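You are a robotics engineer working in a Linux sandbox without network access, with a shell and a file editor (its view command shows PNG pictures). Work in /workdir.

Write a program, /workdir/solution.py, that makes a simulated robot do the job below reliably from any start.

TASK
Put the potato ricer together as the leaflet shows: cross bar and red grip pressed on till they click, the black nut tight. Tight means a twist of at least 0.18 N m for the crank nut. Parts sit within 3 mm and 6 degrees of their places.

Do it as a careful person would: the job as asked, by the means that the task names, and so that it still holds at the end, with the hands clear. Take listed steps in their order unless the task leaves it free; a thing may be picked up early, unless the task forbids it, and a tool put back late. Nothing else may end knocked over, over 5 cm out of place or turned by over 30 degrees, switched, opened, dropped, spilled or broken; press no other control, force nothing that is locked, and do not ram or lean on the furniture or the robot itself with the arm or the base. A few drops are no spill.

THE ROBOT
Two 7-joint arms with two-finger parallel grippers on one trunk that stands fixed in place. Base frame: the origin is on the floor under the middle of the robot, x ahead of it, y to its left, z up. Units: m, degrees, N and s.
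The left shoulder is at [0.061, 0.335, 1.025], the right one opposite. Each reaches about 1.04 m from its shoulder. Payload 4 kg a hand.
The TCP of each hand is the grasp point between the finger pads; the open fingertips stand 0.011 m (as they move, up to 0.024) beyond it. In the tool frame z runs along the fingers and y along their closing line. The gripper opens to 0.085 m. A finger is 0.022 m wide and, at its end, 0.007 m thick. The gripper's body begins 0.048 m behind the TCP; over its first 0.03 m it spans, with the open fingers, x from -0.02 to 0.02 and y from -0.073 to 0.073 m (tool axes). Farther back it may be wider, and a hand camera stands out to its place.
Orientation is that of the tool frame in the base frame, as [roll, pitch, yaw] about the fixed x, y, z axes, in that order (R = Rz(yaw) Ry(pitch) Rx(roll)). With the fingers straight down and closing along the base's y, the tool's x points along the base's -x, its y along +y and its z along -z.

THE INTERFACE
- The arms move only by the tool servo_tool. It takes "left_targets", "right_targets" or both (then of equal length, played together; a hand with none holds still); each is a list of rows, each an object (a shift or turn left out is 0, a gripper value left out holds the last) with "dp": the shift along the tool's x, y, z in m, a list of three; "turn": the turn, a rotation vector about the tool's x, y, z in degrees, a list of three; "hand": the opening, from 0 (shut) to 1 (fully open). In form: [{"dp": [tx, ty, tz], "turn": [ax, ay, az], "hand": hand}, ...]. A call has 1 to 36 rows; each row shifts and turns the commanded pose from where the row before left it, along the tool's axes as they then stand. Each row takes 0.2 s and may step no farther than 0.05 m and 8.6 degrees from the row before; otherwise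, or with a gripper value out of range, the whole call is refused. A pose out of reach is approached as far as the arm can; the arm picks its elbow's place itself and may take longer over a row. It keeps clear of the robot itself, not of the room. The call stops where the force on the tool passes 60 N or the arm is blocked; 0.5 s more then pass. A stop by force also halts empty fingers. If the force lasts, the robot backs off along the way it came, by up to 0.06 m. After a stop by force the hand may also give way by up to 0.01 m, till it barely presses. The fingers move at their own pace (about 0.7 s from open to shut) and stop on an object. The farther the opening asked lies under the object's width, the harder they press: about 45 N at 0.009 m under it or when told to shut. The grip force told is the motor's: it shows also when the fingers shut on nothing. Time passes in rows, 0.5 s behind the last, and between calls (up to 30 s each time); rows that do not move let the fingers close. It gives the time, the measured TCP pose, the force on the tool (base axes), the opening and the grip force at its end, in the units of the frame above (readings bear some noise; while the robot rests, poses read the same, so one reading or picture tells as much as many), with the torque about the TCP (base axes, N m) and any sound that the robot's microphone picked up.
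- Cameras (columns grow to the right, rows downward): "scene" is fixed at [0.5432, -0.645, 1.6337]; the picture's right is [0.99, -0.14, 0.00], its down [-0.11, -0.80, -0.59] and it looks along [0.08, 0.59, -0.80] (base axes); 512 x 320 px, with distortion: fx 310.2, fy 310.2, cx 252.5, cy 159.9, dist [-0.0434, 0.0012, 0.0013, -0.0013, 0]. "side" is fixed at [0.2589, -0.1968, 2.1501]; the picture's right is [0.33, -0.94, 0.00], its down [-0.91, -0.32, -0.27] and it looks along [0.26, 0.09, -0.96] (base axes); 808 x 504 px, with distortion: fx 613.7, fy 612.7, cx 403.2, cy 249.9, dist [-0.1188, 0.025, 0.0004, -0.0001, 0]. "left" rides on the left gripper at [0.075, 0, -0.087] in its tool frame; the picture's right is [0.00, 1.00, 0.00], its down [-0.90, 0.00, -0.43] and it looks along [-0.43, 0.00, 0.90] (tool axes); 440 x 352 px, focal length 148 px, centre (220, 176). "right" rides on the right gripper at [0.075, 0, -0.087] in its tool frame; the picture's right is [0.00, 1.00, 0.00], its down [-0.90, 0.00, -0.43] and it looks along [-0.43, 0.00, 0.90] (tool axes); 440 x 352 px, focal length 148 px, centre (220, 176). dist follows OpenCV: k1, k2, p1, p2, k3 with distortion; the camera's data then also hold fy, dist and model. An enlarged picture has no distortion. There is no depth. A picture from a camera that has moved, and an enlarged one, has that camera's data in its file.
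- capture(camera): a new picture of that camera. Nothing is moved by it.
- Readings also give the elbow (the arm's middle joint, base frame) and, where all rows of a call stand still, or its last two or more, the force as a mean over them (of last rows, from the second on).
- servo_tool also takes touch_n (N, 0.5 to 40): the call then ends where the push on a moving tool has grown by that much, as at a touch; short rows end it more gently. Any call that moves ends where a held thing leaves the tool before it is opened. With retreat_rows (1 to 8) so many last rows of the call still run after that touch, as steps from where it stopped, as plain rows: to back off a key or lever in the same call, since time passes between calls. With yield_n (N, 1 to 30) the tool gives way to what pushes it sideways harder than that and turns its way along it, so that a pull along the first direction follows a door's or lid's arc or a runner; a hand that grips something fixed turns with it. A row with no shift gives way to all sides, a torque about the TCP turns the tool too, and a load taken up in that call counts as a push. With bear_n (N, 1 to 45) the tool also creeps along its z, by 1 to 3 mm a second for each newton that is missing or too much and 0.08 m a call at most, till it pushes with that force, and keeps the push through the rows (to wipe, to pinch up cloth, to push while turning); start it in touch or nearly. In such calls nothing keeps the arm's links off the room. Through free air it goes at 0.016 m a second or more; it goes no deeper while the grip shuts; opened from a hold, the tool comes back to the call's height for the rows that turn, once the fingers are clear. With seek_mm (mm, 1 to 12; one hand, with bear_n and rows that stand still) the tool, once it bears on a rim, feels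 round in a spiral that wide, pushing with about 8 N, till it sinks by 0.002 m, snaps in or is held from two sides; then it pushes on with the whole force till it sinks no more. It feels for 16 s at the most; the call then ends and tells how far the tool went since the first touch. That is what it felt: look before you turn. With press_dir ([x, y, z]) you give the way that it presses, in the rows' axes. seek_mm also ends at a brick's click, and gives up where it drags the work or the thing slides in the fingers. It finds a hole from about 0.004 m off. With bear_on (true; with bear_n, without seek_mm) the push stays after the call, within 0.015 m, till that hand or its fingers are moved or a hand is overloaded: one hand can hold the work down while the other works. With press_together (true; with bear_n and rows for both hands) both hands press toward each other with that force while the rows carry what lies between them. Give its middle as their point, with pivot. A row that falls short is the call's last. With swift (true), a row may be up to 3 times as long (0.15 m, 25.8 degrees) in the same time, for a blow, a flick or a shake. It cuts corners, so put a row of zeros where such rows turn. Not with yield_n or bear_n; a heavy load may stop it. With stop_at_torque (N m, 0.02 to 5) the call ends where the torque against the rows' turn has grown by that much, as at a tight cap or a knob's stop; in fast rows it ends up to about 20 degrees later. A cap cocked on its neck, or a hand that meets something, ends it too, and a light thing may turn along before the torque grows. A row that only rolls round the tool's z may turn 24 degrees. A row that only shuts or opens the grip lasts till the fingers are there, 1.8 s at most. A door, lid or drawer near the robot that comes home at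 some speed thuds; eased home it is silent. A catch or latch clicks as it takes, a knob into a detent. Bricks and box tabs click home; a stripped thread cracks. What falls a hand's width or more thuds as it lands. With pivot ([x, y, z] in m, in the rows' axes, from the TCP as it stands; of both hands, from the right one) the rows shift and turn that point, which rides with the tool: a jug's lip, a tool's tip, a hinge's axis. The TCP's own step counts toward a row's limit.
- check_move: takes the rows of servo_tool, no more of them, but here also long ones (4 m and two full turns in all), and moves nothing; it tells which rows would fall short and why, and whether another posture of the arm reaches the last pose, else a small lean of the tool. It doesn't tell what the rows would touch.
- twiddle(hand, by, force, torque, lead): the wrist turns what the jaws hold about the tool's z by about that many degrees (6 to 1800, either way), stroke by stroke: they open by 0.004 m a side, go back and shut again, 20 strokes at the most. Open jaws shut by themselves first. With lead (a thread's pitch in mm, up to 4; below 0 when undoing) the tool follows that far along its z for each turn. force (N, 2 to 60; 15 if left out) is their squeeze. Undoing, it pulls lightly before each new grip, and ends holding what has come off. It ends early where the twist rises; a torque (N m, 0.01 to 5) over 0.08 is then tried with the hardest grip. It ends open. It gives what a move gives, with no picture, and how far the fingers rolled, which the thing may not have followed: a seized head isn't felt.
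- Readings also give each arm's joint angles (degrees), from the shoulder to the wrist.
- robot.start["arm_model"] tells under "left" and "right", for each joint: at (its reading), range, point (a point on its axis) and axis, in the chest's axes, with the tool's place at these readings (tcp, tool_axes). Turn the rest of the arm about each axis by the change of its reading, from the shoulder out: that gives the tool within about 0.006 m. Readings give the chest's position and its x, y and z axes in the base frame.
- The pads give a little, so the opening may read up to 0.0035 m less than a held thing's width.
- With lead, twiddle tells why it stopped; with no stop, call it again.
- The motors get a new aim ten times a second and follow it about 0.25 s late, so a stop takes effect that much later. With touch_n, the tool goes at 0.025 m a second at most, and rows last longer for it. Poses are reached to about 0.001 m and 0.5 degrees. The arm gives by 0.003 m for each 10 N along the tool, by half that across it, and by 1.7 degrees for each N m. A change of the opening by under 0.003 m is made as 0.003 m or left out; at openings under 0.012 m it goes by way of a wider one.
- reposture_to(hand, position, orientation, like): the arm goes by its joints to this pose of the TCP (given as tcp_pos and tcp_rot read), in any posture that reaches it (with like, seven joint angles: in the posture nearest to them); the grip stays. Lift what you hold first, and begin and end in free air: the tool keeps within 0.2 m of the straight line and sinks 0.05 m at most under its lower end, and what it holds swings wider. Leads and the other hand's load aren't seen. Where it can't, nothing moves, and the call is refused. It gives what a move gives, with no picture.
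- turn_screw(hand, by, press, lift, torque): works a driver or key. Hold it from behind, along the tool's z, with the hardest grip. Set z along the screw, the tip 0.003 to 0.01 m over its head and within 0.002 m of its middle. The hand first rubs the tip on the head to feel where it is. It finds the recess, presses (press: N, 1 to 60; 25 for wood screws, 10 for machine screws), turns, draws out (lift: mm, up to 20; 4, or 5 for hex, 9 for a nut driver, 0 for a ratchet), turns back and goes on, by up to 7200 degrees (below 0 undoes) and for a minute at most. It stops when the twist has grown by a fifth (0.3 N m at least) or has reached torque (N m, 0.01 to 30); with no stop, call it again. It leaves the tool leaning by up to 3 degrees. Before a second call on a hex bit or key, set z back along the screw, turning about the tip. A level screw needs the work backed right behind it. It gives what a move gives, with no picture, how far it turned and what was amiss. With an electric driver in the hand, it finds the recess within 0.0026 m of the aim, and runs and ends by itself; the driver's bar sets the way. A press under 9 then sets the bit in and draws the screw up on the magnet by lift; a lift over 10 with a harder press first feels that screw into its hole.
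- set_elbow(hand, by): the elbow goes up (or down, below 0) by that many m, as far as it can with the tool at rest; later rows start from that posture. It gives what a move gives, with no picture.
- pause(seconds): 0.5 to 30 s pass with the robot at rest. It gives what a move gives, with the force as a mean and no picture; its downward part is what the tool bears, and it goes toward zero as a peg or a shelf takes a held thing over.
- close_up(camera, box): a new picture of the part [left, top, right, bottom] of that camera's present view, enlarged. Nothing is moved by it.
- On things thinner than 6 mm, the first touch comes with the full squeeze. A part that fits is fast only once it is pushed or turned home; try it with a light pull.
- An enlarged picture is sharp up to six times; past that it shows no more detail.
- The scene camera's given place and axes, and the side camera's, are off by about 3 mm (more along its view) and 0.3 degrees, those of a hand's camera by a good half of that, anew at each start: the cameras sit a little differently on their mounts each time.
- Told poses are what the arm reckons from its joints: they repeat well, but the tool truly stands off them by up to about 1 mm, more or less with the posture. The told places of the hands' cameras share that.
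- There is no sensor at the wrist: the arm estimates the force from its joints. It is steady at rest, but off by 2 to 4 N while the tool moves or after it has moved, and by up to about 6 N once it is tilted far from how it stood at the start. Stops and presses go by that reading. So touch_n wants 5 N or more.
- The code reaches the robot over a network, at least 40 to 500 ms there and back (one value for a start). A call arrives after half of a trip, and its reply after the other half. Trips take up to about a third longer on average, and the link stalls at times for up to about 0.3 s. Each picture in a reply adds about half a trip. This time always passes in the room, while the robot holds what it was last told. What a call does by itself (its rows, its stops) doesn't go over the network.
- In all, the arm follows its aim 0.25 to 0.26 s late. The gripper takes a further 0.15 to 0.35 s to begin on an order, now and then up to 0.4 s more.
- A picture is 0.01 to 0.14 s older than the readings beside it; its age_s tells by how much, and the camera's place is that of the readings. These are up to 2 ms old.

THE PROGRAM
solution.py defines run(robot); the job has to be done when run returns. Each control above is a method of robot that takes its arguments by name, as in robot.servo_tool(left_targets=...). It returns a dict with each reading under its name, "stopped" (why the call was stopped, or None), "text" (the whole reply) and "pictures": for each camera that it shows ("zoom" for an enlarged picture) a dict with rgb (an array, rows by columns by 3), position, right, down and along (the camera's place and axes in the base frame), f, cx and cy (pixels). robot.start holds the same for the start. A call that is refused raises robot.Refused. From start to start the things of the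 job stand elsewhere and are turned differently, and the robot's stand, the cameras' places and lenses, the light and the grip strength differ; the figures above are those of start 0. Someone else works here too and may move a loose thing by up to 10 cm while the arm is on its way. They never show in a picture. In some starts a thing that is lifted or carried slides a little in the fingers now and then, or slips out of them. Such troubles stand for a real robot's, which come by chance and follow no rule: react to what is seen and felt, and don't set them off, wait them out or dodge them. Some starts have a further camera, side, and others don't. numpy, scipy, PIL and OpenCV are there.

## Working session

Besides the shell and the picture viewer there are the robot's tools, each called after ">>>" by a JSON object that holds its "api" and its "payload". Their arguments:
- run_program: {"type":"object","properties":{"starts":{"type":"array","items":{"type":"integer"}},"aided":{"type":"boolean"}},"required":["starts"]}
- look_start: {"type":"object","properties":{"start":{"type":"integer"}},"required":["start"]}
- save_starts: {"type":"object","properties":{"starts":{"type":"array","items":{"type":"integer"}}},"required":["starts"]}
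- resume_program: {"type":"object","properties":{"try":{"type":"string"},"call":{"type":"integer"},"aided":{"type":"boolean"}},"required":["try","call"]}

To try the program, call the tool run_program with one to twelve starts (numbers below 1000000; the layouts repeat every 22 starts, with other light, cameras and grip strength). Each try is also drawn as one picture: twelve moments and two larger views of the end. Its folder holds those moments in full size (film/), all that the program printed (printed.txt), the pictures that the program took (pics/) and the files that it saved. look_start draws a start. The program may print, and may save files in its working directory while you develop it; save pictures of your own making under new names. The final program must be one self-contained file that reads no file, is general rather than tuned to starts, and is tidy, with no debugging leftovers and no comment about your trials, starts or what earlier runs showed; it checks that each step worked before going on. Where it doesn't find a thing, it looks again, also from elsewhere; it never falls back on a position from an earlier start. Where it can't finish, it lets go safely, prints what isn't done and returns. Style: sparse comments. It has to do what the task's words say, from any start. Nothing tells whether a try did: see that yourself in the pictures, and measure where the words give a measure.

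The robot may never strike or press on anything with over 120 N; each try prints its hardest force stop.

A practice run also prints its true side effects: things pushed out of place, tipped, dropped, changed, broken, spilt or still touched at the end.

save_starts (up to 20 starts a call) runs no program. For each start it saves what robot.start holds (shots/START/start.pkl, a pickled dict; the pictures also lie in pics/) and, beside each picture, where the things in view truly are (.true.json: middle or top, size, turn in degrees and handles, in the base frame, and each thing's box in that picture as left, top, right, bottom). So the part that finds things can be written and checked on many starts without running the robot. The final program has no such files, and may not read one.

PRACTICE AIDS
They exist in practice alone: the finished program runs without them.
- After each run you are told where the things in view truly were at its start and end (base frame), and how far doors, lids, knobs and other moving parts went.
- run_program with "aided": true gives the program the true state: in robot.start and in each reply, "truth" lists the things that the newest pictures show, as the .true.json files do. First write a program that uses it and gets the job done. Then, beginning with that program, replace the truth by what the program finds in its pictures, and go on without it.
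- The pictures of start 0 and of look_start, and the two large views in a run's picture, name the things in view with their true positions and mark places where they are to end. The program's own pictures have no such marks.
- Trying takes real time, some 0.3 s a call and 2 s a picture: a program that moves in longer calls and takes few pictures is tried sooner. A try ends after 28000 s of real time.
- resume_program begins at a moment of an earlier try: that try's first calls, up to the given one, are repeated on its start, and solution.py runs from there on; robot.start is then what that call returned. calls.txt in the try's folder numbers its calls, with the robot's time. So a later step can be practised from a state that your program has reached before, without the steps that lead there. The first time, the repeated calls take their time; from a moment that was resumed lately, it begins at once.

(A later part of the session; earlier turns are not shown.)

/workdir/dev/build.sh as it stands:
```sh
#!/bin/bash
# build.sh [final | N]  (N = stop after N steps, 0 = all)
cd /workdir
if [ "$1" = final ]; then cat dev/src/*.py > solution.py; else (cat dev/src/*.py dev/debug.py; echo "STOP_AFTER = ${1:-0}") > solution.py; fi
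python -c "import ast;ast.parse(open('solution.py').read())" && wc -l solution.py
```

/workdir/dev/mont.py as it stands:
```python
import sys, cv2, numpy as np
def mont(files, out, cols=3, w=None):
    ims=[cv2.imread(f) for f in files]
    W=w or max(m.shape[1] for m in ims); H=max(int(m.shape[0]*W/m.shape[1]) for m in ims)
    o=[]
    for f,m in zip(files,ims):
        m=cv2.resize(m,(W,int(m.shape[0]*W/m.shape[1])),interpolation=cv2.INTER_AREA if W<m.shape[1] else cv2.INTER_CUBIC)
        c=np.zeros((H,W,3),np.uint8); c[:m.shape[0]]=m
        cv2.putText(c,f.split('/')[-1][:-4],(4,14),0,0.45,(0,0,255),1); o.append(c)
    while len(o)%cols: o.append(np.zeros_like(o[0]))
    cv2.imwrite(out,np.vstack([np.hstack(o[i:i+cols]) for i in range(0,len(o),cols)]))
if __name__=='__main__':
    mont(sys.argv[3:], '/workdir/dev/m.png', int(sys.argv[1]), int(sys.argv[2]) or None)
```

```bash
cd /workdir; cat dev/debug.py; cat dev/lg.sh; dev/build.sh 0
```

```text
# ======== debug wrapper (not in the final program)
import time as _time, pickle as _pickle, sys as _sys, traceback as _tb
np.set_printoptions(precision=4, suppress=True, linewidth=200)
_D = dict(t=0, truth={}, n=0, calls=0, fits=[], depth=0)
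_LOG = open('log.txt', 'w', buffering=1)
def _log(*a): _LOG.write(' '.join(str(x) for x in (f"[{_D['t']:.0f}|{_D['calls']}]", *a)).replace('np.float64', '') + '\n')
_print = print
def print(*a): _print(f"[{_D['t']:.0f}]", *a); _log('!!', *a, *[h.joints.round() for h in _D['job'].hands])
def _tp(n):
    t = _D['truth'].get({'crank': 'arm'}.get(n, n))
    if not t: return None
    c = np.array(t['centre']); y = t['yaw']
    if n == 'bowl': c = c + 0.0497 * unit(y) + 0.009 * unit(y + 90)
    return c, y, t['tilt'], t['foot_top_z']
def _err(n, T):
    t = _tp(n)
    if not t: return ''
    m = T[:3, 3] if n == 'bowl' else apply(T, MODELS[n].middle)
    return f"err {((m - t[0]) * 1000).round(1)[:2 if n == 'bowl' else 3]} yaw {wrap(yaw_of(T) - t[1]):.1f} tilt {lean_of(T):.1f}/{t[2]} z {t[3]}"
_read = Rig.read
def _r(self, reply):
    _read(self, reply); _D['t'] = reply.get('time_s', _D['t']); _D['calls'] += 1
    for t in reply.get('truth') or []: _D['truth'][t['name'].split()[-1]] = t
    for h in self.hands:
        if h.name + '_ft_torque' in reply: h.torque = reply[h.name + '_ft_torque']
    extra = [l for l in reply['text'].splitlines() if l.startswith(('heard', 'the left tool went', 'the right tool went'))]
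    extra += [l[:150] for l in reply['text'].splitlines() if 'out of reach' in l]
    if reply['stopped'] and 'as much as was asked' not in reply['stopped']: extra.append(reply['stopped'][:110])
    if extra: _log('   *', ' | '.join(extra))
Rig.read = _r
_finit = Fit.__init__
def _f(self, views, model, T, *a, **k):
    _finit(self, views, model, T, *a, **k); _D['fits'].append(self)
Fit.__init__ = _f
def _shot(tag, fit):
    ims = []
    for v in fit.views:
        im = np.ascontiguousarray(v.rgb[..., ::-1]).copy()
        P = apply(fit.T, fit.model.outline(fit.T, v.eye, 5 / v.f)[0]); P = P[v.shows(P, fit.others)]
        for u in v.project(P): cv2.circle(im, (int(round(u[0])), int(round(u[1]))), 0, (0, 255, 0), -1)
        cv2.putText(im, f"{_D['t']:.0f} {tag} {fit.score:.2f}", (3, 340), 0, 0.5, (0, 0, 255), 1); ims.append(im)
    _D['n'] += 1
    cv2.imwrite(f"dbg_{_D['n']:03d}_{tag}.jpg", np.hstack(ims[:2]))
    _pickle.dump(dict(views=[dict(rgb=v.rgb, position=v.eye, right=v.axes[0], down=v.axes[1], along=v.axes[2], f=v.f, cx=v.centre[0] + .5, cy=v.centre[1] + .5) for v in fit.views[:2]],
                      T=fit.T, start=fit.start, score=fit.score, truth=dict(_D['truth']), hands=[(h.tool, h.gap, h.held) for h in _D['job'].hands], places=dict(_D['job'].places), fitted=list(_D['job'].fitted)), open(f"dbg_{_D['n']:03d}_{tag}.pkl", 'wb'))
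def _wrap(cls, name, after=None, before=None):
    if not hasattr(cls, name): return
    f = getattr(cls, name)
    def g(self, *a, **k):
        n0 = len(_D['fits']); _D['depth'] += 1
        if before: before(self, *a, **k)
        try:
            r = f(self, *a, **k)
            if after: after(self, r, _D['fits'][n0:], *a, **k)
            return r
        except Trouble:
            if len(_D['fits']) > n0 and name in ('inspect', 'sight', 'over_nut', 'track_bowl', 'verify'): _shot('FAIL' + name, _D['fits'][-1]); _log('fail', name, [round(x.score, 2) for x in _D['fits'][n0:]][-6:])
            raise
        finally:
            _D['depth'] -= 1
            if not _D['depth']: _D['fits'].clear()
    setattr(cls, name, g)
def _ang(T): return tool_angles(T[:3, :3], 0).round()
def _a_insp(s, r, F, hand, name, *a):
    f = F[-1]; _shot('insp_' + name, f); _log('  inspect', name, round(f.score, 2), f'seen {f.seen:.2f}', _err(name, r))
def _a_bowl(s, r, F, hand):
    _log(f'  bowl moved {r[0] * 1000:.1f} score {F[0].score:.2f}', _err('bowl', s.places['bowl']))
    if F[0].score < .35: _shot('bowl', F[0])
def _a_sight(s, r, F, hand, name, *a):
    u = s.target(name)[1]; _shot('sight_' + name, F[-1]); _log('  sight', u, f'{F[-1].score:.2f} seen {F[-1].seen:.2f} d', ((F[-1].T - F[-1].start)[:2, 3] * 1000).round(1), _err(u, s.places[u]))
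def _a_held(s, r, F, hand, G):
    n = hand.held[0]; _shot('held_' + n, F[-1]); D = r[0] @ inverse(hand.held[1]); m = apply(hand.held[1], MODELS[n].middle)
    _log('  held', n, f'{F[-1].score:.2f} gain {r[1]:.2f} gap {hand.gap} d', ((apply(D, m) - m) * 1000).round(1), f'rot {np.degrees(np.arcsin(D[0, 2])):.1f} | nominal', _err(n, hand.tool @ hand.held[1]))
def _a_plan(s, r, F, T, *a):
    m = r[0]; _log('plan', s.name, m.hand.name, f'cost {m.cost:.1f}', 'FINAL' if r[1] else 'stage', m.grasp.tool[:3, 3].round(3), _ang(m.grasp.tool), '->', m.goal[:3, 3].round(3), _ang(m.goal @ inverse(T) @ m.grasp.tool), 'slide', m.slide[:2].round(2))
def _a_feel(s, r, F, shift, force=7):
    if s.held or r: _log(f'   feel {r} f', s.force.round(1), f'h {((s.tool @ s.held[1])[2, 3] - PARTS[s.held[0]].seat) * 1000:.1f}' if s.held else s.tool[:3, 3])
def _a_bear(s, r, F, force, *a, **k):
    _log(f'   bear {force} {k} f', s.force.round(1), f'h {((s.tool @ s.held[1])[2, 3] - PARTS[s.held[0]].seat) * 1000:.1f}' if s.held else s.tool[:3, 3])
def _a_move(s, r, F, *poses, gap=None, within=0.002):
    if within < 0.0008: _log('   aligned', ((s.tool - poses[-1])[:3, 3] * 1000).round(2), f'{s.miss(poses[-1])[1]:.2f}deg')
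def _a_interp(s, r, F, views):
    if _D['t'] > 20: _log('truth', {n: (t['centre'], t['yaw'], t['tilt']) for n, t in _D['truth'].items() if n not in s.fitted and n not in ('leaflet', 'bowl')})
    _log('survey', len(views), {n: (s.places[n][:2, 3].round(3).tolist(), round(yaw_of(s.places[n])), round(lean_of(s.places[n]))) for n in r if n not in s.fitted})
def _rel():
    n, c = _tp('nut'), _tp('crank')
    return f"nut-crank {wrap(n[1] - c[1]):.0f} crank {c[1]:.0f} nz {n[3][0]}" if n and c else ''
def _b_grasp(s, hand): _D['free'] = s.rig.other(hand).force
def _a_swing(s, r, F, hand, heading, tilt, pace=8.0):
    if hand.gap < .033 and 'free' in _D and s.wound >= RUN_DOWN and 'grip' not in s.fitted:
        o = s.rig.other(hand); d = o.force - _D['free']; tw = d @ unit(bearing(o.tool[:3, 3] - s.places['nut'][:3, 3]) - 80) * .072
        _log(f'   swing w{s.wound:.0f} {hand.aim[3]:.0f} t{tilt} twist {tw:.2f}', d.round(1), 'tq', round(hand.torque[2], 2), 'f', hand.force.round(1), _rel())
def _a_stroke(s, r, F, hand, stop, *a): _D['twist'] = r[-1]; _log(f'  stroke wound {s.wound:.0f}', np.round(r, 2), 'post after', (stop.force - _D['free']).round(1), _rel())
_wrap(Job, 'grasp_nut', None, _b_grasp); _wrap(Job, 'stroke', _a_stroke)
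def _a_crank(s, r, F, view):
    k = next(i for i, f in enumerate(F) if f.T is r); _shot('crank', F[k - 1]); _log('  crank', f'{F[k - 1].score:.2f} {F[k].score:.2f} ends', sorted([round(f.score, 2) for f in F[::2]])[::-1][:4], _err('crank', r))
_wrap(Job, 'crank_from', _a_crank)
def _a_nut(s, r, F, hand):
    F = [f for f in F if f.model is MODELS['nut']]
    _shot('nut', F[-1]); _log('  nut', hand.name, f'{F[-1].score:.2f}', _err('nut', s.places['nut']), 'crank', round(yaw_of(s.places['crank']), 1), _err('crank', s.places['crank']))
def _a_ident(s, r, F, hand, name):
    F = [f for f in F if len(f.others)]
    _log('  ident', hand.name, name, sorted([round(f.score, 2) for f in F])[::-1][:4], (f'{r.score:.2f} seen {r.seen:.2f} ' + _err(name, r.T)) if r else 'NO')
    if not r or r.views[0].eye[2] > 1.1: _shot(('ident_' if r else 'NOident_') + name, r or F[0])
_wrap(Job, 'identify', _a_ident)
_wrap(Job, 'inspect', _a_insp); _wrap(Job, 'track_bowl', _a_bowl); _wrap(Job, 'sight', _a_sight); _wrap(Job, 'held_pose', _a_held)
_wrap(Planner, 'plan', _a_plan); _wrap(Hand, 'feel', _a_feel); _wrap(Hand, 'bear', _a_bear); _wrap(Hand, 'move', _a_move)
_wrap(Job, 'interpret', _a_interp); _wrap(Job, 'swing', _a_swing); _wrap(Job, 'over_nut', _a_nut)
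_wrap(Job, 'turning_pair', lambda s, r, F, *a: _log('pair', r[0].name, round(r[1])))
_wrap(Hand, 'restore_posture', lambda s, r, F: np.abs(_D['j'] - s.joints).max() > 1 and _log('  * repostured', s.name, _D['j'].round(), s.joints.round(), s.miss(s.home)), lambda s: _D.update(j=s.joints))
_wrap(Hand, 'calibrate', lambda s, r, F: _log('calib', s.name, round(F[0].score, 2), (s.mount * 1000).round(1)))
_wrap(Hand, 'can', lambda s, r, F, *a: r or _log('   cannot', s.name, a[0][-1][:3, 3], _ang(a[0][-1])))
def run(robot):
    job = _D['job'] = Job(robot)
    if STOP_AFTER: job.steps = lambda f=job.steps: f()[:STOP_AFTER]
    try: job.run()
    except Exception: _tb.print_exc(file=_sys.stdout); _tb.print_exc(file=_LOG)
    print('clicks', job.rig.clicks, 'twist', round(_D.get('twist', 0), 2), 'cpu', round(_time.process_time()))
#!/bin/bash
# brief log: lg.sh RUN_start [pattern]
grep -v -E "truth|aligned|calib|swing" /workdir/runs/$1/log.txt | grep -E "${2:-!!|\*|plan|fail|NO|stroke|cannot|seek}" | cut -c1-${3:-170}
1895 solution.py
```

>>> {"api": "run_program", "payload": {"starts": [22,30,33,19], "aided": true}}

```text
start 22: the program ran to its end; ended at 638 s after 473 calls; force stops 0; side effects: none; picture: runs/026_start22/film.png
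truly, at the start (base frame, m): ricer bowl middle [0.708, -0.015, 0.792], turned -110.0 degrees; sieve disc middle [0.586, -0.351, 0.751], turned -89.0 degrees; pressing paddle middle [0.76, -0.286, 0.794], turned -72.0 degrees; coil spring middle [0.763, -0.391, 0.76], turned 9.0 degrees; crank arm middle [0.67, 0.269, 0.754], turned 75.0 degrees; cross bar middle [0.66, 0.058, 0.752], turned -92.0 degrees; crank nut middle [0.527, -0.137, 0.749], turned 153.0 degrees; crank grip middle [0.884, 0.233, 0.753], turned 33.0 degrees
truly, at the end (base frame, m): ricer bowl middle [0.708, -0.015, 0.792], turned -111.0 degrees; sieve disc middle [0.699, -0.064, 0.781], turned -75.0 degrees; pressing paddle middle [0.699, -0.065, 0.828], turned -117.0 degrees; coil spring middle [0.699, -0.064, 0.822], turned -54.0 degrees; crank arm middle [0.687, -0.097, 0.872], turned -110.0 degrees; cross bar middle [0.698, -0.065, 0.845], turned 69.0 degrees; crank nut middle [0.698, -0.066, 0.88], turned -77.0 degrees; crank grip middle [0.675, -0.131, 0.883], turned 135.0 degrees
[547] Trying again: the red grip slipped out of the left hand.
[633] The potato ricer is put together.
[638] clicks 2 twist 0.37 cpu 58

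start 30: the program ran to its end; ended at 656 s after 445 calls; force stops 0; side effects: none; picture: runs/026_start30/film.png
truly, at the start (base frame, m): ricer bowl middle [0.679, -0.089, 0.792], turned -9.0 degrees; sieve disc middle [0.754, -0.498, 0.751], turned 102.0 degrees; pressing paddle middle [0.753, -0.287, 0.794], turned 8.0 degrees; coil spring middle [0.644, -0.291, 0.76], turned 54.0 degrees; crank arm middle [0.748, 0.295, 0.754], turned 99.0 degrees; cross bar middle [0.616, 0.177, 0.752], turned -14.0 degrees; crank nut middle [0.672, -0.392, 0.749], turned -176.0 degrees; crank grip middle [0.839, 0.122, 0.753], turned 130.0 degrees
truly, at the end (base frame, m): ricer bowl middle [0.678, -0.089, 0.792], turned -9.0 degrees; sieve disc middle [0.728, -0.089, 0.781], turned 136.0 degrees; pressing paddle middle [0.729, -0.089, 0.828], turned 164.0 degrees; coil spring middle [0.729, -0.089, 0.822], turned -108.0 degrees; crank arm middle [0.763, -0.094, 0.872], turned -9.0 degrees; cross bar middle [0.729, -0.089, 0.845], turned -11.0 degrees; crank nut middle [0.73, -0.089, 0.88], turned -93.0 degrees; crank grip middle [0.799, -0.1, 0.883], turned -48.0 degrees
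[281] Trying again: the end of the crank is not to be seen.
[652] The potato ricer is put together.
[656] clicks 2 twist 0.34 cpu 50

start 33: the program ran to its end; ended at 600 s after 450 calls; force stops 0; side effects: none; picture: runs/026_start33/film.png
truly, at the start (base frame, m): ricer bowl middle [0.665, 0.005, 0.792], turned 0.0 degrees; sieve disc middle [0.669, -0.185, 0.751], turned -7.0 degrees; pressing paddle middle [0.828, -0.224, 0.794], turned -28.0 degrees; coil spring middle [0.735, -0.367, 0.76], turned -121.0 degrees; crank arm middle [0.759, 0.195, 0.754], turned 137.0 degrees; cross bar middle [0.624, 0.294, 0.752], turned -77.0 degrees; crank nut middle [0.59, -0.33, 0.749], turned -12.0 degrees; crank grip middle [0.777, 0.373, 0.753], turned -172.0 degrees
truly, at the end (base frame, m): ricer bowl middle [0.666, 0.004, 0.792], turned -1.0 degrees; sieve disc middle [0.715, 0.012, 0.781], turned 7.0 degrees; pressing paddle middle [0.715, 0.011, 0.827], turned 172.0 degrees; coil spring middle [0.716, 0.011, 0.822], turned 108.0 degrees; crank arm middle [0.75, 0.011, 0.872], turned -1.0 degrees; cross bar middle [0.716, 0.012, 0.845], turned 0.0 degrees; crank nut middle [0.716, 0.011, 0.88], turned 104.0 degrees; crank grip middle [0.786, 0.01, 0.884], turned -119.0 degrees
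[594] The potato ricer is put together.
[600] clicks 2 twist 0.44 cpu 48

start 19: the program ran to its end; ended at 782 s after 446 calls; force stops 0; side effects: none; picture: runs/026_start19/film.png
truly, at the start (base frame, m): ricer bowl middle [0.687, 0.068, 0.792], turned -92.0 degrees; sieve disc middle [0.551, -0.187, 0.751], turned 166.0 degrees; pressing paddle middle [0.833, -0.223, 0.794], turned 178.0 degrees; coil spring middle [0.714, -0.26, 0.76], turned -112.0 degrees; crank arm middle [0.644, 0.304, 0.754], turned -160.0 degrees; cross bar middle [0.544, 0.12, 0.752], turned 84.0 degrees; crank nut middle [0.717, -0.189, 0.749], turned -164.0 degrees; crank grip middle [0.552, 0.337, 0.753], turned -38.0 degrees
truly, at the end (base frame, m): ricer bowl middle [0.684, 0.069, 0.792], turned -92.0 degrees; sieve disc middle [0.691, 0.02, 0.781], turned -173.0 degrees; pressing paddle middle [0.691, 0.019, 0.828], turned -101.0 degrees; coil spring middle [0.691, 0.019, 0.822], turned 26.0 degrees; crank arm middle [0.689, -0.015, 0.872], turned -93.0 degrees; cross bar middle [0.691, 0.019, 0.845], turned 87.0 degrees; crank nut middle [0.691, 0.018, 0.88], turned 120.0 degrees; crank grip middle [0.688, -0.052, 0.883], turned 26.0 degrees
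[777] The potato ricer is put together.
[782] clicks 2 twist 0.41 cpu 46
```

```bash
cd /workdir; dev/lg.sh 026_start30 "!!|\*|plan|fail|NO|stroke|cannot|seek|crank|nut" 190; echo; dev/lg.sh 026_start22 "" 170
```

```text
[9|8] survey 4 {'bowl': ([0.728, -0.089], -9, 0), 'disc': ([0.753, -0.498], 0, 0), 'paddle': ([0.752, -0.287], 9, 0), 'bar': ([0.615, 0.176], 167, 0), 'crank': ([0.753, 0.26], 100, 0), 'grip
[9|9] plan disc right cost 0.5 FINAL [ 0.753 -0.498  0.771] [-15.  10.   0.] -> [ 0.728 -0.089  0.77 ] [15. 10.  0.] slide [0. 0.]
[52|37] survey 4 {'bowl': ([0.729, -0.089], -8, 0), 'paddle': ([0.753, -0.286], 9, 0), 'bar': ([0.615, 0.176], 166, 0), 'crank': ([0.753, 0.26], 99, 0), 'grip': ([0.852, 0.108], -40, 83), 'n
[52|38] plan paddle right cost 0.5 FINAL [ 0.752 -0.287  0.812] [30. 10.  0.] -> [ 0.729 -0.089  0.773] [ 5. 10.  0.] slide [0. 0.]
[101|69] survey 4 {'bowl': ([0.729, -0.088], -9, 0), 'bar': ([0.615, 0.176], 166, 0), 'crank': ([0.753, 0.26], 99, 0), 'grip': ([0.853, 0.108], -40, 83), 'nut': ([0.673, -0.391], 0, 0), 'spr
[101|70] plan spring right cost 0.5 FINAL [ 0.643 -0.29   0.786] [ 0. 20.  0.] -> [ 0.728 -0.088  0.801] [15. 20.  0.] slide [0. 0.]
[147|103] survey 4 {'bowl': ([0.73, -0.089], -10, 0), 'bar': ([0.615, 0.176], 166, 0), 'crank': ([0.753, 0.26], 99, 0), 'grip': ([0.853, 0.109], -43, 83), 'nut': ([0.672, -0.391], 0, 0)}
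[147|104] plan bar left cost 1.1 FINAL [0.611 0.177 0.77 ] [-14.  30.   0.] -> [ 0.729 -0.088  0.834] [-10.  30.   0.] slide [0. 0.]
[191|132]    * heard: snap
[200|143] survey 4 {'bowl': ([0.728, -0.089], -10, 0), 'crank': ([0.755, 0.26], 100, 0), 'grip': ([0.852, 0.109], -42, 83), 'nut': ([0.672, -0.392], 0, 0)}
[200|144]   ident left crank [(0.37), (0.37), (0.28), (0.28)] 0.37 seen 1.00 err [-1.  -0.3  0. ] yaw 0.9 tilt 0.0/0 z [0.74, 0.768]
[200|144] plan crank left cost 2.0 FINAL [0.752 0.265 0.768] [-80.  30.   0.] -> [ 0.729 -0.089  0.859] [-18.  30.   0.] slide [0. 0.]
[208|146]   ident left crank [(0.4), (0.4), (0.26), (0.26)] 0.40 seen 1.00 err [0.  2.3 0. ] yaw 0.1 tilt 0.0/0 z [0.74, 0.768]
[208|147]   inspect crank 0.37 seen 0.67 err [0.6 2.3 0. ] yaw -0.7 tilt 0.0/0 z [0.74, 0.768]
[217|153]   held crank 0.42 gain 0.06 gap 0.022 d [-1.8  0.2  3.1] rot -1.5 | nominal err [ 1.1  2.4 -0. ] yaw -0.7 tilt 0.0/0 z [0.74, 0.768]
[224|159]   held crank 0.26 gain 0.02 gap 0.022 d [-2.3  0.3  4.1] rot 1.3 | nominal err [-0.3  1.5  0.1] yaw -0.9 tilt 0.3/0 z [0.894, 0.922]
[232|165]   held crank 0.31 gain 0.02 gap 0.022 d [-1.7  0.3  3.3] rot -0.8 | nominal err [-0.5  1.9  0.7] yaw -1.2 tilt 0.3/0 z [0.858, 0.887]
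[244|175] survey 4 {'bowl': ([0.727, -0.088], -10, 0), 'grip': ([0.853, 0.108], -40, 83), 'nut': ([0.672, -0.392], 0, 0)}
[244|176]   ident right nut [(0.45), (0.45), (0.22), (0.18)] 0.45 seen 1.00 err [0.4 0.9 0. ] yaw 166.0 tilt 0.0/0 z [0.74, 0.758]
[244|176] plan nut right cost 0.5 FINAL [ 0.671 -0.391  0.769] [ 0. 20.  0.] -> [ 0.729 -0.088  0.877] [25. 20.  0.] slide [0. 0.]
[251|178]   ident right nut [(0.5), (0.5), (0.2), (0.15)] 0.50 seen 1.00 err [-0.6  0.5  0. ] yaw 164.4 tilt 0.0/0 z [0.74, 0.758]
[251|179]   inspect nut 0.49 seen 1.00 err [-0.6  0.4  0. ] yaw 164.3 tilt 0.0/0 z [0.74, 0.758]
[259|185]   held nut 0.38 gain 0.06 gap 0.0296 d [-0.6  0.2  1. ] rot 0.5 | nominal err [-0.6  0.2 -0. ] yaw 164.3 tilt 0.0/0 z [0.74, 0.758]
[265|190]   held nut 0.35 gain 0.02 gap 0.0296 d [-1.   0.2  1.4] rot -1.2 | nominal err [-0.9  0.3  0. ] yaw 163.8 tilt 0.1/0 z [0.894, 0.912]
[272|196]   held nut 0.37 gain -0.00 gap 0.0296 d [-0.7  0.   1.1] rot 0.1 | nominal err [-0.9  0.1 -0.5] yaw 163.9 tilt 0.3/0 z [0.876, 0.895]
[281|205] fail over_nut [0.0, (0.13), (0.09), (0.07), (0.14), (0.23)]
[281|205] !! Trying again: the end of the crank is not to be seen. [ 36.   4.  42. 101.  -5.  54.   8.] [17. 43. -5. 66.  4. 50. -2.]
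[293|214]   crank 0.27 0.25 ends [(0.27), (0.16), (0.13), (0.1)] err [-1.2 -5.4  3. ] yaw 9.1 tilt 0.0/6 z [0.851, 0.888]
[293|214]   nut right 0.40 err [-0.3  0.  -0. ] yaw 163.1 tilt 0.0/0 z [0.877, 0.895] crank 170.1 err [-1.2 -5.4  3. ] yaw 9.1 tilt 0.0/6 z [0.851, 0.888]
[315|226]   stroke wound 98 [0.] post after [-0.2  0.4  0.4] nut-crank -59 crank 130 nz 0.876
[325|231]   stroke wound 238 [-0.] post after [-0.2  0.   0. ] nut-crank 163 crank 130 nz 0.876
[335|236]   stroke wound 378 [0.] post after [-0.4 -0.1  0. ] nut-crank 25 crank 130 nz 0.875
[346|242]   stroke wound 518 [0.09] post after [ 1.2  0.4 -0.8] nut-crank -112 crank 129 nz 0.875
[357|247]   stroke wound 658 [0.06] post after [ 0.2  0.2 -0.1] nut-crank 109 crank 129 nz 0.875
[370|255]   stroke wound 798 [0.02] post after [ 0.9 -0.7 -0.7] nut-crank -29 crank 129 nz 0.874
[381|260]   stroke wound 938 [0.01] post after [ 0.1 -0.6  0.3] nut-crank -168 crank 129 nz 0.874
[392|266]   stroke wound 1078 [0.04] post after [ 0.4 -0.1 -0.2] nut-crank 53 crank 129 nz 0.874
[403|271]   stroke wound 1218 [0.05] post after [-0.1  0.5  0.5] nut-crank -86 crank 129 nz 0.873
[415|277]   stroke wound 1358 [0.05] post after [ 0.3  0.4 -0.2] nut-crank 134 crank 129 nz 0.873
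[425|282]   stroke wound 1498 [0.] post after [-0.6  0.2 -0.5] nut-crank -4 crank 129 nz 0.872
[436|288]   stroke wound 1638 [0.01] post after [ 0.  -0.1  0.3] nut-crank -143 crank 130 nz 0.872
[448|293]   stroke wound 1778 [0.01] post after [-0.7  0.4  0.2] nut-crank 77 crank 130 nz 0.872
[458|298]   stroke wound 1918 [0.05] post after [-0.3  0.4 -1.3] nut-crank -62 crank 130 nz 0.871
[472|306]   stroke wound 2058 [0.02 0.07 0.08] post after [-0.1  0.7  0.5] nut-crank 158 crank 131 nz 0.871
[487|315]   stroke wound 2198 [0.05 0.03 0.04 0.18 0.21] post after [-1.8  0.2  0.6] nut-crank 31 crank 133 nz 0.871
[501|324]   stroke wound 2308 [0.12 0.18 0.21 0.26 0.34] post after [ 1.3 -0.9  0. ] nut-crank -73 crank 134 nz 0.871
[509|329]   stroke wound 2328 [0.34] post after [-1.1  0.6 -0.4] nut-crank -85 crank 133 nz 0.871
[517|335]   crank 0.54 0.47 ends [(0.54), (0.24), (0.16), (0.12)] err [ 0.7 -2.1  0. ] yaw -1.3 tilt 0.0/0 z [0.859, 0.887]
[517|335]   nut right 0.36 err [ 0.1 -0.5 -0. ] yaw -46.2 tilt 0.0/0 z [0.871, 0.889] crank 131.7 err [ 0.7 -2.1  0. ] yaw -1.3 tilt 0.0/0 z [0.859, 0.887]
[520|341] plan grip left cost 14.3 stage [0.839 0.12  0.769] [-50.  30.   0.] -> [0.546 0.114 0.752] [-45.  30.   0.] slide [0. 0.]
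[550|359] plan grip left cost 7.1 stage [0.565 0.095 0.769] [-45. -20.   0.] -> [0.56 0.12 0.74] [-60.  63.   0.] slide [0. 0.]
[576|377] plan grip right cost 0.1 FINAL [0.559 0.119 0.781] [45. 10.  0.] -> [ 0.681 -0.037  0.865] [30. 10.  0.] slide [0. 0.]
[598|391]   crank 0.46 0.39 ends [(0.46), (0.46), (0.16), (0.15)] err [ 0.1 -1.1 -0. ] yaw -1.2 tilt 0.0/0 z [0.859, 0.887]
[598|392]   sight crank 0.36 seen 0.59 d [0.3 0.2] err [ 0.3 -0.9 -0. ] yaw -1.0 tilt 0.0/0 z [0.859, 0.887]
[624|411]    * heard: snap
[632|419]   crank 0.63 0.24 ends [(0.63), (0.18), (0.16), (0.12)] err [-1.1  0.4  1. ] yaw -0.5 tilt 0.0/1 z [0.857, 0.887]
[632|419]   nut right 0.36 err [-0.7  0.3 -0. ] yaw -46.0 tilt 0.0/1 z [0.87, 0.889] crank 129.5 err [-1.1  0.4  1. ] yaw -0.5 tilt 0.0/1 z [0.857, 0.887]
[652|430]   crank 0.64 0.29 ends [(0.64), (0.2), (0.18), (0.18)] err [0.4 0.3 1. ] yaw 0.8 tilt 0.0/1 z [0.857, 0.887]
[652|430]   nut right 0.41 err [-0.9  0.7 -0. ] yaw 103.8 tilt 0.0/1 z [0.87, 0.889] crank -8.2 err [0.4 0.3 1. ] yaw 0.8 tilt 0.0/1 z [0.857, 0.887]
[652|430] !! The potato ricer is put together. [ 10.   4.  14. 101.  -3.  53.   6.] [  6.  46. -30.  66.  28.  53. -16.]
[656|431] !! clicks 2 twist 0.34 cpu 50 [ 10.   4.  14. 101.  -3.  53.   6.] [-35.   6. -34.  99.   3.  54.   0.]

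[8|9] plan disc right cost 0.5 FINAL [ 0.585 -0.35   0.771] [ 0. 10.  0.] -> [ 0.699 -0.064  0.77 ] [15. 10.  0.] slide [0. 0.]
[45|38] plan paddle right cost 0.2 FINAL [ 0.759 -0.285  0.812] [ 0. 10.  0.] -> [ 0.698 -0.064  0.773] [40. 10.  0.] slide [0. 0.]
[89|73] plan spring right cost 0.2 FINAL [ 0.762 -0.389  0.786] [ 0. 10.  0.] -> [ 0.699 -0.065  0.801] [30. 10.  0.] slide [0. 0.]
[129|105] plan bar left cost 8.6 stage [0.661 0.083 0.77 ] [-92.  10.  -0.] -> [0.62 0.14 0.74] [30. 10.  0.] slide [-0.04  0.07]
[164|125] plan bar right cost 0.8 FINAL [0.618 0.139 0.77 ] [30. 20.  0.] -> [ 0.699 -0.063  0.834] [70. 20.  0.] slide [0. 0.]
[206|159]    * heard: snap
[213|170] plan crank left cost 1.5 FINAL [0.661 0.234 0.768] [74. 20.  0.] -> [ 0.699 -0.064  0.859] [-31.  20.   0.] slide [0. 0.]
[257|191]    * the left tool went since the first touch: [0.0004, 0.0004, -0.0001]
[257|191]    bear 10 {'seek_mm': 3} f [-4.6  3.8  9.5] h -0.3
[270|207] plan nut right cost 0.1 FINAL [ 0.526 -0.138  0.768] [30. 10.  0.] -> [ 0.7   -0.065  0.877] [25. 10.  0.] slide [0. 0.]
[327|249]   stroke wound 1 [-0.03] post after [-0.7  0.   0.1] nut-crank 164 crank 147 nz 0.876
[338|255]   stroke wound 201 [0.02] post after [ 0.1  0.1 -0.1] nut-crank -18 crank 130 nz 0.876
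[350|260]   stroke wound 401 [0.02] post after [0.1 0.2 0.1] nut-crank 145 crank 129 nz 0.875
[360|265]   stroke wound 601 [0.01] post after [ 0.   0.  -0.1] nut-crank -54 crank 129 nz 0.875
[372|270]   stroke wound 801 [0.02] post after [ 0.   0.  -0.1] nut-crank 108 crank 129 nz 0.874
[383|275]   stroke wound 1001 [0.05] post after [ 0.3  0.5 -0.2] nut-crank -91 crank 129 nz 0.874
[395|280]   stroke wound 1201 [0.01] post after [ 0.2 -0.1  0.1] nut-crank 71 crank 129 nz 0.873
[406|285]   stroke wound 1401 [0.04] post after [-0.1  0.4 -0.5] nut-crank -127 crank 129 nz 0.873
[417|290]   stroke wound 1601 [-0.] post after [ 0.1  0.  -0.3] nut-crank 34 crank 129 nz 0.872
[428|295]   stroke wound 1801 [0.01] post after [ 0.   0.  -0.1] nut-crank -165 crank 130 nz 0.872
[441|300]   stroke wound 2000 [0.02] post after [-0.1 -0.1  0. ] nut-crank -1 crank 130 nz 0.871
[458|311]   stroke wound 2200 [0.03 0.03 0.02 0.03 0.12 0.29 0.41] post after [1.6 0.5 1.2] nut-crank 164 crank 132 nz 0.871
[474|322]   stroke wound 2340 [0.14 0.19 0.22 0.27 0.3  0.3  0.36] post after [ 0.8 -1.1  0.2] nut-crank 43 crank 134 nz 0.871
[483|327]   stroke wound 2360 [0.37] post after [-2.3  0.   0.1] nut-crank 32 crank 132 nz 0.871
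[506|351] plan grip left cost 8.1 stage [0.872 0.226 0.768] [33. 40.  0.] -> [0.62 0.32 0.74] [-75. -43.  -0.] slide [0. 0.]
[531|369] plan grip left cost 0.1 FINAL [0.619 0.32  0.781] [ 0. 10.  0.] -> [ 0.631 -0.042  0.865] [-30.  10.   0.] slide [0. 0.]
[545|380]    * stopped in row 6 (left hand): the held thing left the tool; the commanded pose is now the measured one
[547|381] !! Trying again: the red grip slipped out of the left hand. [ 40.  44.  41.  87. -36.  52.  24.] [-37.   6. -37. 100.   4.  53.  -1.]
[550|387] plan grip left cost 7.5 stage [0.714 0.191 0.768] [-24.  40.   0.] -> [0.56 0.1  0.74] [ 45. -43.   0.] slide [0. 0.]
[575|403] plan grip right cost 0.1 FINAL [0.559 0.099 0.781] [45. 10.  0.] -> [ 0.631 -0.042  0.865] [30. 10.  0.] slide [0. 0.]
[612|434]    * heard: snap
[633|454] !! The potato ricer is put together. [ 52.   6.  62. 101. -10.  55.  14.] [ 11.  50. -28.  54.  21.  81. -11.]
[638|456] !! clicks 2 twist 0.37 cpu 58 [ 52.   6.  62. 101. -10.  55.  13.] [-30.   5. -28. 100.   2.  53.   1.]
```

```bash
cd /workdir; dev/lg.sh 026_start33 "" 170; echo; dev/lg.sh 026_start19 "" 170
```

```text
[8|9] plan disc right cost 0.8 FINAL [ 0.666 -0.187  0.771] [15. 20.  0.] -> [0.714 0.01  0.77 ] [30. 20.  0.] slide [0. 0.]
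[46|41] plan paddle right cost 0.7 FINAL [ 0.824 -0.226  0.812] [15. 20.  0.] -> [0.714 0.012 0.773] [17. 20.  0.] slide [0. 0.]
[89|75] plan spring right cost 0.5 FINAL [ 0.73  -0.368  0.786] [ 0. 20.  0.] -> [0.714 0.012 0.801] [30. 20.  0.] slide [0. 0.]
[126|106] plan bar left cost 1.4 FINAL [0.624 0.294 0.77 ] [-78.  20.   0.] -> [0.713 0.012 0.834] [-0. 20.  0.] slide [0. 0.]
[153|126]    * heard: snap
[162|138] plan crank left cost 0.6 FINAL [0.782 0.17  0.768] [-43.  20.   0.] -> [0.714 0.011 0.859] [-26.  20.   0.] slide [0. 0.]
[200|172] plan nut right cost 0.5 FINAL [ 0.587 -0.331  0.769] [ 0. 20.  0.] -> [0.715 0.01  0.877] [31. 20.  0.] slide [0. 0.]
[260|216]   stroke wound -96 [0.01] post after [-0.1  0.1  0.5] nut-crank -160 crank 37 nz 0.876
[270|221]   stroke wound 44 [0.01] post after [-0.3  0.5  0.1] nut-crank 176 crank -80 nz 0.876
[281|227]   stroke wound 184 [0.] post after [ 0.1 -0.2  1. ] nut-crank 37 crank -81 nz 0.876
[292|233]   stroke wound 324 [0.07] post after [-0.9  1.  -1.3] nut-crank -100 crank -81 nz 0.876
[302|239]   stroke wound 464 [0.02] post after [ 0.   0.  -0.3] nut-crank 122 crank -82 nz 0.875
[314|246]   stroke wound 604 [0.03] post after [-0.3 -1.6  0. ] nut-crank -17 crank -82 nz 0.875
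[323|251]   stroke wound 744 [0.03] post after [0.  0.7 0.1] nut-crank -157 crank -82 nz 0.874
[334|257]   stroke wound 884 [0.03] post after [-0.4  0.7 -0.5] nut-crank 63 crank -81 nz 0.874
[344|262]   stroke wound 1024 [-0.05] post after [ 0.8 -0.2 -0.3] nut-crank -75 crank -82 nz 0.874
[356|268]   stroke wound 1164 [0.06] post after [-0.6  0.2  0.3] nut-crank 145 crank -82 nz 0.873
[366|273]   stroke wound 1304 [0.11] post after [-0.9 -1.1  0.6] nut-crank 5 crank -81 nz 0.873
[376|279]   stroke wound 1444 [-0.02] post after [ 0.6 -0.5  0.6] nut-crank -133 crank -82 nz 0.872
[387|285]   stroke wound 1584 [-0.] post after [0.1 0.  0.4] nut-crank 88 crank -81 nz 0.872
[397|290]   stroke wound 1724 [-0.03] post after [0.4 0.5 0.5] nut-crank -52 crank -81 nz 0.872
[408|296]   stroke wound 1864 [-0.04] post after [ 0.8  1.3 -0.1] nut-crank 170 crank -81 nz 0.871
[418|301]   stroke wound 2000 [0.05] post after [-0.2  0.4 -1. ] nut-crank 34 crank -80 nz 0.871
[432|311]   stroke wound 2140 [ 0.02  0.03  0.02  0.01 -0.02] post after [ 0.5 -0.3 -0.5] nut-crank -107 crank -79 nz 0.871
[444|318]   stroke wound 2220 [0.12 0.07 0.49] post after [ 1.8  0.2 -0.3] nut-crank -167 crank -80 nz 0.87
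[456|327]   stroke wound 2300 [0.18 0.23 0.31 0.37] post after [-0.9  0.2  1.2] nut-crank 118 crank -80 nz 0.871
[467|334]   stroke wound 2320 [0.44] post after [-0.5 -0.5 -1.4] nut-crank 105 crank -80 nz 0.87
[479|346] plan grip left cost 13.0 stage [0.781 0.371 0.768] [ 8. 10.  0.] -> [0.601 0.32  0.752] [ 0. 10.  0.] slide [0. 0.]
[504|364] plan grip left cost 7.7 stage [0.628 0.32  0.769] [  0. -20.   0.] -> [ 0.56 -0.1   0.74] [-15.  63.   0.] slide [0. 0.]
[525|379] plan grip right cost 0.5 FINAL [ 0.558 -0.101  0.782] [30. 20.  0.] -> [ 0.723 -0.062  0.865] [15. 20.  0.] slide [0. 0.]
[558|400]    * the right tool went since the first touch: [0.0002, -0.002, -0.0207] | stopped in row 4 (right hand): it sank and bears again, or is held from two sides; t
[558|400]    bear 10 {'seek_mm': 3} f [0.  0.9 1.3] h -1.0
[573|415]    * heard: snap
[594|434] !! The potato ricer is put together. [ 67.  11.  84. 101. -19.  58.  22.] [24. 43. -6. 69.  5. 40. -2.]
[600|436] !! clicks 2 twist 0.44 cpu 48 [ 67.  11.  84. 101. -19.  58.  22.] [  1.   4.   5. 100.  -2.  54.   5.]

[10|9] plan disc left cost 0.6 FINAL [ 0.55  -0.185  0.771] [-45.  10.   0.] -> [0.694 0.017 0.77 ] [-30.  10.   0.] slide [0. 0.]
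[66|26]    * the left tool went since the first touch: [-0.0009, 0.0002, -0.0059]
[66|26]    bear 10 {'seek_mm': 3} f [-3.2  1.1  7.6] h -2.1
[85|41] plan paddle right cost 1.0 FINAL [ 0.83  -0.223  0.812] [30. 20.  0.] -> [0.692 0.019 0.773] [ 9. 20.  0.] slide [0. 0.]
[138|71] plan spring right cost 0.5 FINAL [ 0.713 -0.259  0.786] [ 0. 20.  0.] -> [0.691 0.02  0.801] [30. 20.  0.] slide [0. 0.]
[185|100] plan bar left cost 2.6 FINAL [0.545 0.122 0.77 ] [-96.  20.   0.] -> [0.69  0.021 0.834] [-92.  20.   0.] slide [0. 0.]
[241|133]    * heard: snap
[249|144] plan crank left cost 0.4 FINAL [0.676 0.317 0.768] [20. 10.  0.] -> [0.691 0.02  0.859] [-26.  10.   0.] slide [0. 0.]
[296|174] plan nut right cost 0.5 FINAL [ 0.715 -0.188  0.769] [15. 20.  0.] -> [0.691 0.019 0.877] [32. 20.  0.] slide [0. 0.]
[374|218]   stroke wound -102 [-0.01] post after [-0.1  0.   0.1] nut-crank 45 crank 6 nz 0.876
[385|223]   stroke wound 58 [0.03] post after [-0.3  0.2 -0.3] nut-crank 0 crank -108 nz 0.876
[401|230]   stroke wound 218 [0.04] post after [-0.4 -0.1  0.1] nut-crank -157 crank -109 nz 0.876
[414|236]   stroke wound 378 [0.04] post after [-0.3 -0.1  0.2] nut-crank 43 crank -109 nz 0.875
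[427|241]   stroke wound 538 [0.03] post after [-0.2 -0.2 -0.1] nut-crank -117 crank -108 nz 0.875
[443|249]   stroke wound 698 [0.03] post after [0.  0.4 0.1] nut-crank 86 crank -109 nz 0.875
[458|255]   stroke wound 858 [0.03] post after [-0.3 -0.1  0.1] nut-crank -73 crank -109 nz 0.874
[470|260]   stroke wound 1018 [0.06] post after [-0.3  0.3  0.3] nut-crank 129 crank -109 nz 0.874
[483|266]   stroke wound 1178 [0.02] post after [-0.1  0.3  0. ] nut-crank -31 crank -109 nz 0.873
[495|271]   stroke wound 1338 [0.02] post after [0.  0.  0.1] nut-crank 169 crank -108 nz 0.873
[508|277]   stroke wound 1498 [0.03] post after [0.  0.1 0.4] nut-crank 11 crank -109 nz 0.872
[520|282]   stroke wound 1658 [0.03] post after [-0.2  0.1  0.3] nut-crank -148 crank -107 nz 0.872
[534|288]   stroke wound 1818 [0.01] post after [0.1 0.  0. ] nut-crank 54 crank -108 nz 0.871
[546|293]   stroke wound 1978 [0.04] post after [-0.2  0.1 -0.2] nut-crank -106 crank -107 nz 0.871
[566|304]   stroke wound 2138 [0.03 0.05 0.05 0.04 0.06 0.07] post after [-0.3  0.5  0.1] nut-crank 95 crank -107 nz 0.871
[580|311]   stroke wound 2208 [0.13 0.28 0.42] post after [ 0.1 -0.7  0. ] nut-crank 31 crank -106 nz 0.871
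[596|320]   stroke wound 2318 [0.11 0.19 0.21 0.29 0.35] post after [-0.1 -2.1 -0.8] nut-crank -75 crank -105 nz 0.871
[609|328]   stroke wound 2378 [0.16 0.28 0.34] post after [ 0.9 -0.3 -0.3] nut-crank -108 crank -106 nz 0.87
[620|335]   stroke wound 2438 [0.31 0.33 0.41] post after [-0.5  1.1  0.1] nut-crank -147 crank -106 nz 0.87
[655|360] plan grip left cost 8.4 stage [0.543 0.346 0.768] [-38.  40.   0.] -> [0.56 0.12 0.74] [ 60. -43.   0.] slide [0. 0.]
[688|376] plan grip right cost 0.5 FINAL [0.558 0.119 0.782] [30. 20.  0.] -> [ 0.724 -0.044  0.865] [30. 20.  0.] slide [0. 0.]
[701|378]   * repostured left [ -63.   39. -103.   99. -127.  -74.  136.] [ 12.   4.  17. 101.  -4.  54.   6.] ((0.000500000000000167), (0.10000000000000382))
[750|410]    * heard: snap
[777|431] !! The potato ricer is put together. [ 12.   4.  17. 101.  -4.  54.   6.] [26. 48. -9. 54.  8. 64. -4.]
[782|432] !! clicks 2 twist 0.41 cpu 46 [ 12.   4.  17. 101.  -4.  54.   6.] [ -3.   4.   0. 100.  -2.  54.   5.]
```

```bash
cd /workdir; ls runs/026_start30 | grep -v pkl | head -80 | tr '\n' ' '; cd dev; python mont.py 3 440 $(ls ../runs/026_start30/dbg_*FAIL*.jpg ../runs/026_start30/dbg_*_crank.jpg | grep -v -E "ident|insp|held|sight" | head -6)
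```

```text
calls.txt dbg_001_ident_disc.jpg dbg_002_insp_disc.jpg dbg_003_held_disc.jpg dbg_004_sight_disc.jpg dbg_005_held_disc.jpg dbg_006_held_disc.jpg dbg_007_ident_paddle.jpg dbg_008_insp_paddle.jpg dbg_009_held_paddle.jpg dbg_010_sight_paddle.jpg dbg_011_held_paddle.jpg dbg_012_held_paddle.jpg dbg_013_ident_spring.jpg dbg_014_insp_spring.jpg dbg_015_held_spring.jpg dbg_016_sight_spring.jpg dbg_017_held_spring.jpg dbg_018_held_spring.jpg dbg_019_ident_bar.jpg dbg_020_insp_bar.jpg dbg_021_held_bar.jpg dbg_022_sight_bar.jpg dbg_023_held_bar.jpg dbg_024_held_bar.jpg dbg_025_ident_crank.jpg dbg_026_insp_crank.jpg dbg_027_held_crank.jpg dbg_028_sight_crank.jpg dbg_029_held_crank.jpg dbg_030_held_crank.jpg dbg_031_ident_nut.jpg dbg_032_insp_nut.jpg dbg_033_held_nut.jpg dbg_034_sight_nut.jpg dbg_035_held_nut.jpg dbg_036_held_nut.jpg dbg_037_FAILover_nut.jpg dbg_038_crank.jpg dbg_039_nut.jpg dbg_040_crank.jpg dbg_041_nut.jpg dbg_042_ident_grip.jpg dbg_043_insp_grip.jpg dbg_044_held_grip.jpg dbg_045_held_grip.jpg dbg_046_insp_grip.jpg dbg_047_held_grip.jpg dbg_048_held_grip.jpg dbg_049_insp_grip.jpg dbg_050_held_grip.jpg dbg_051_crank.jpg dbg_052_sight_grip.jpg dbg_053_held_grip.jpg dbg_054_held_grip.jpg dbg_055_crank.jpg dbg_056_nut.jpg dbg_057_crank.jpg dbg_058_nut.jpg film film.png log.txt pics printed.txt solution.py 
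```

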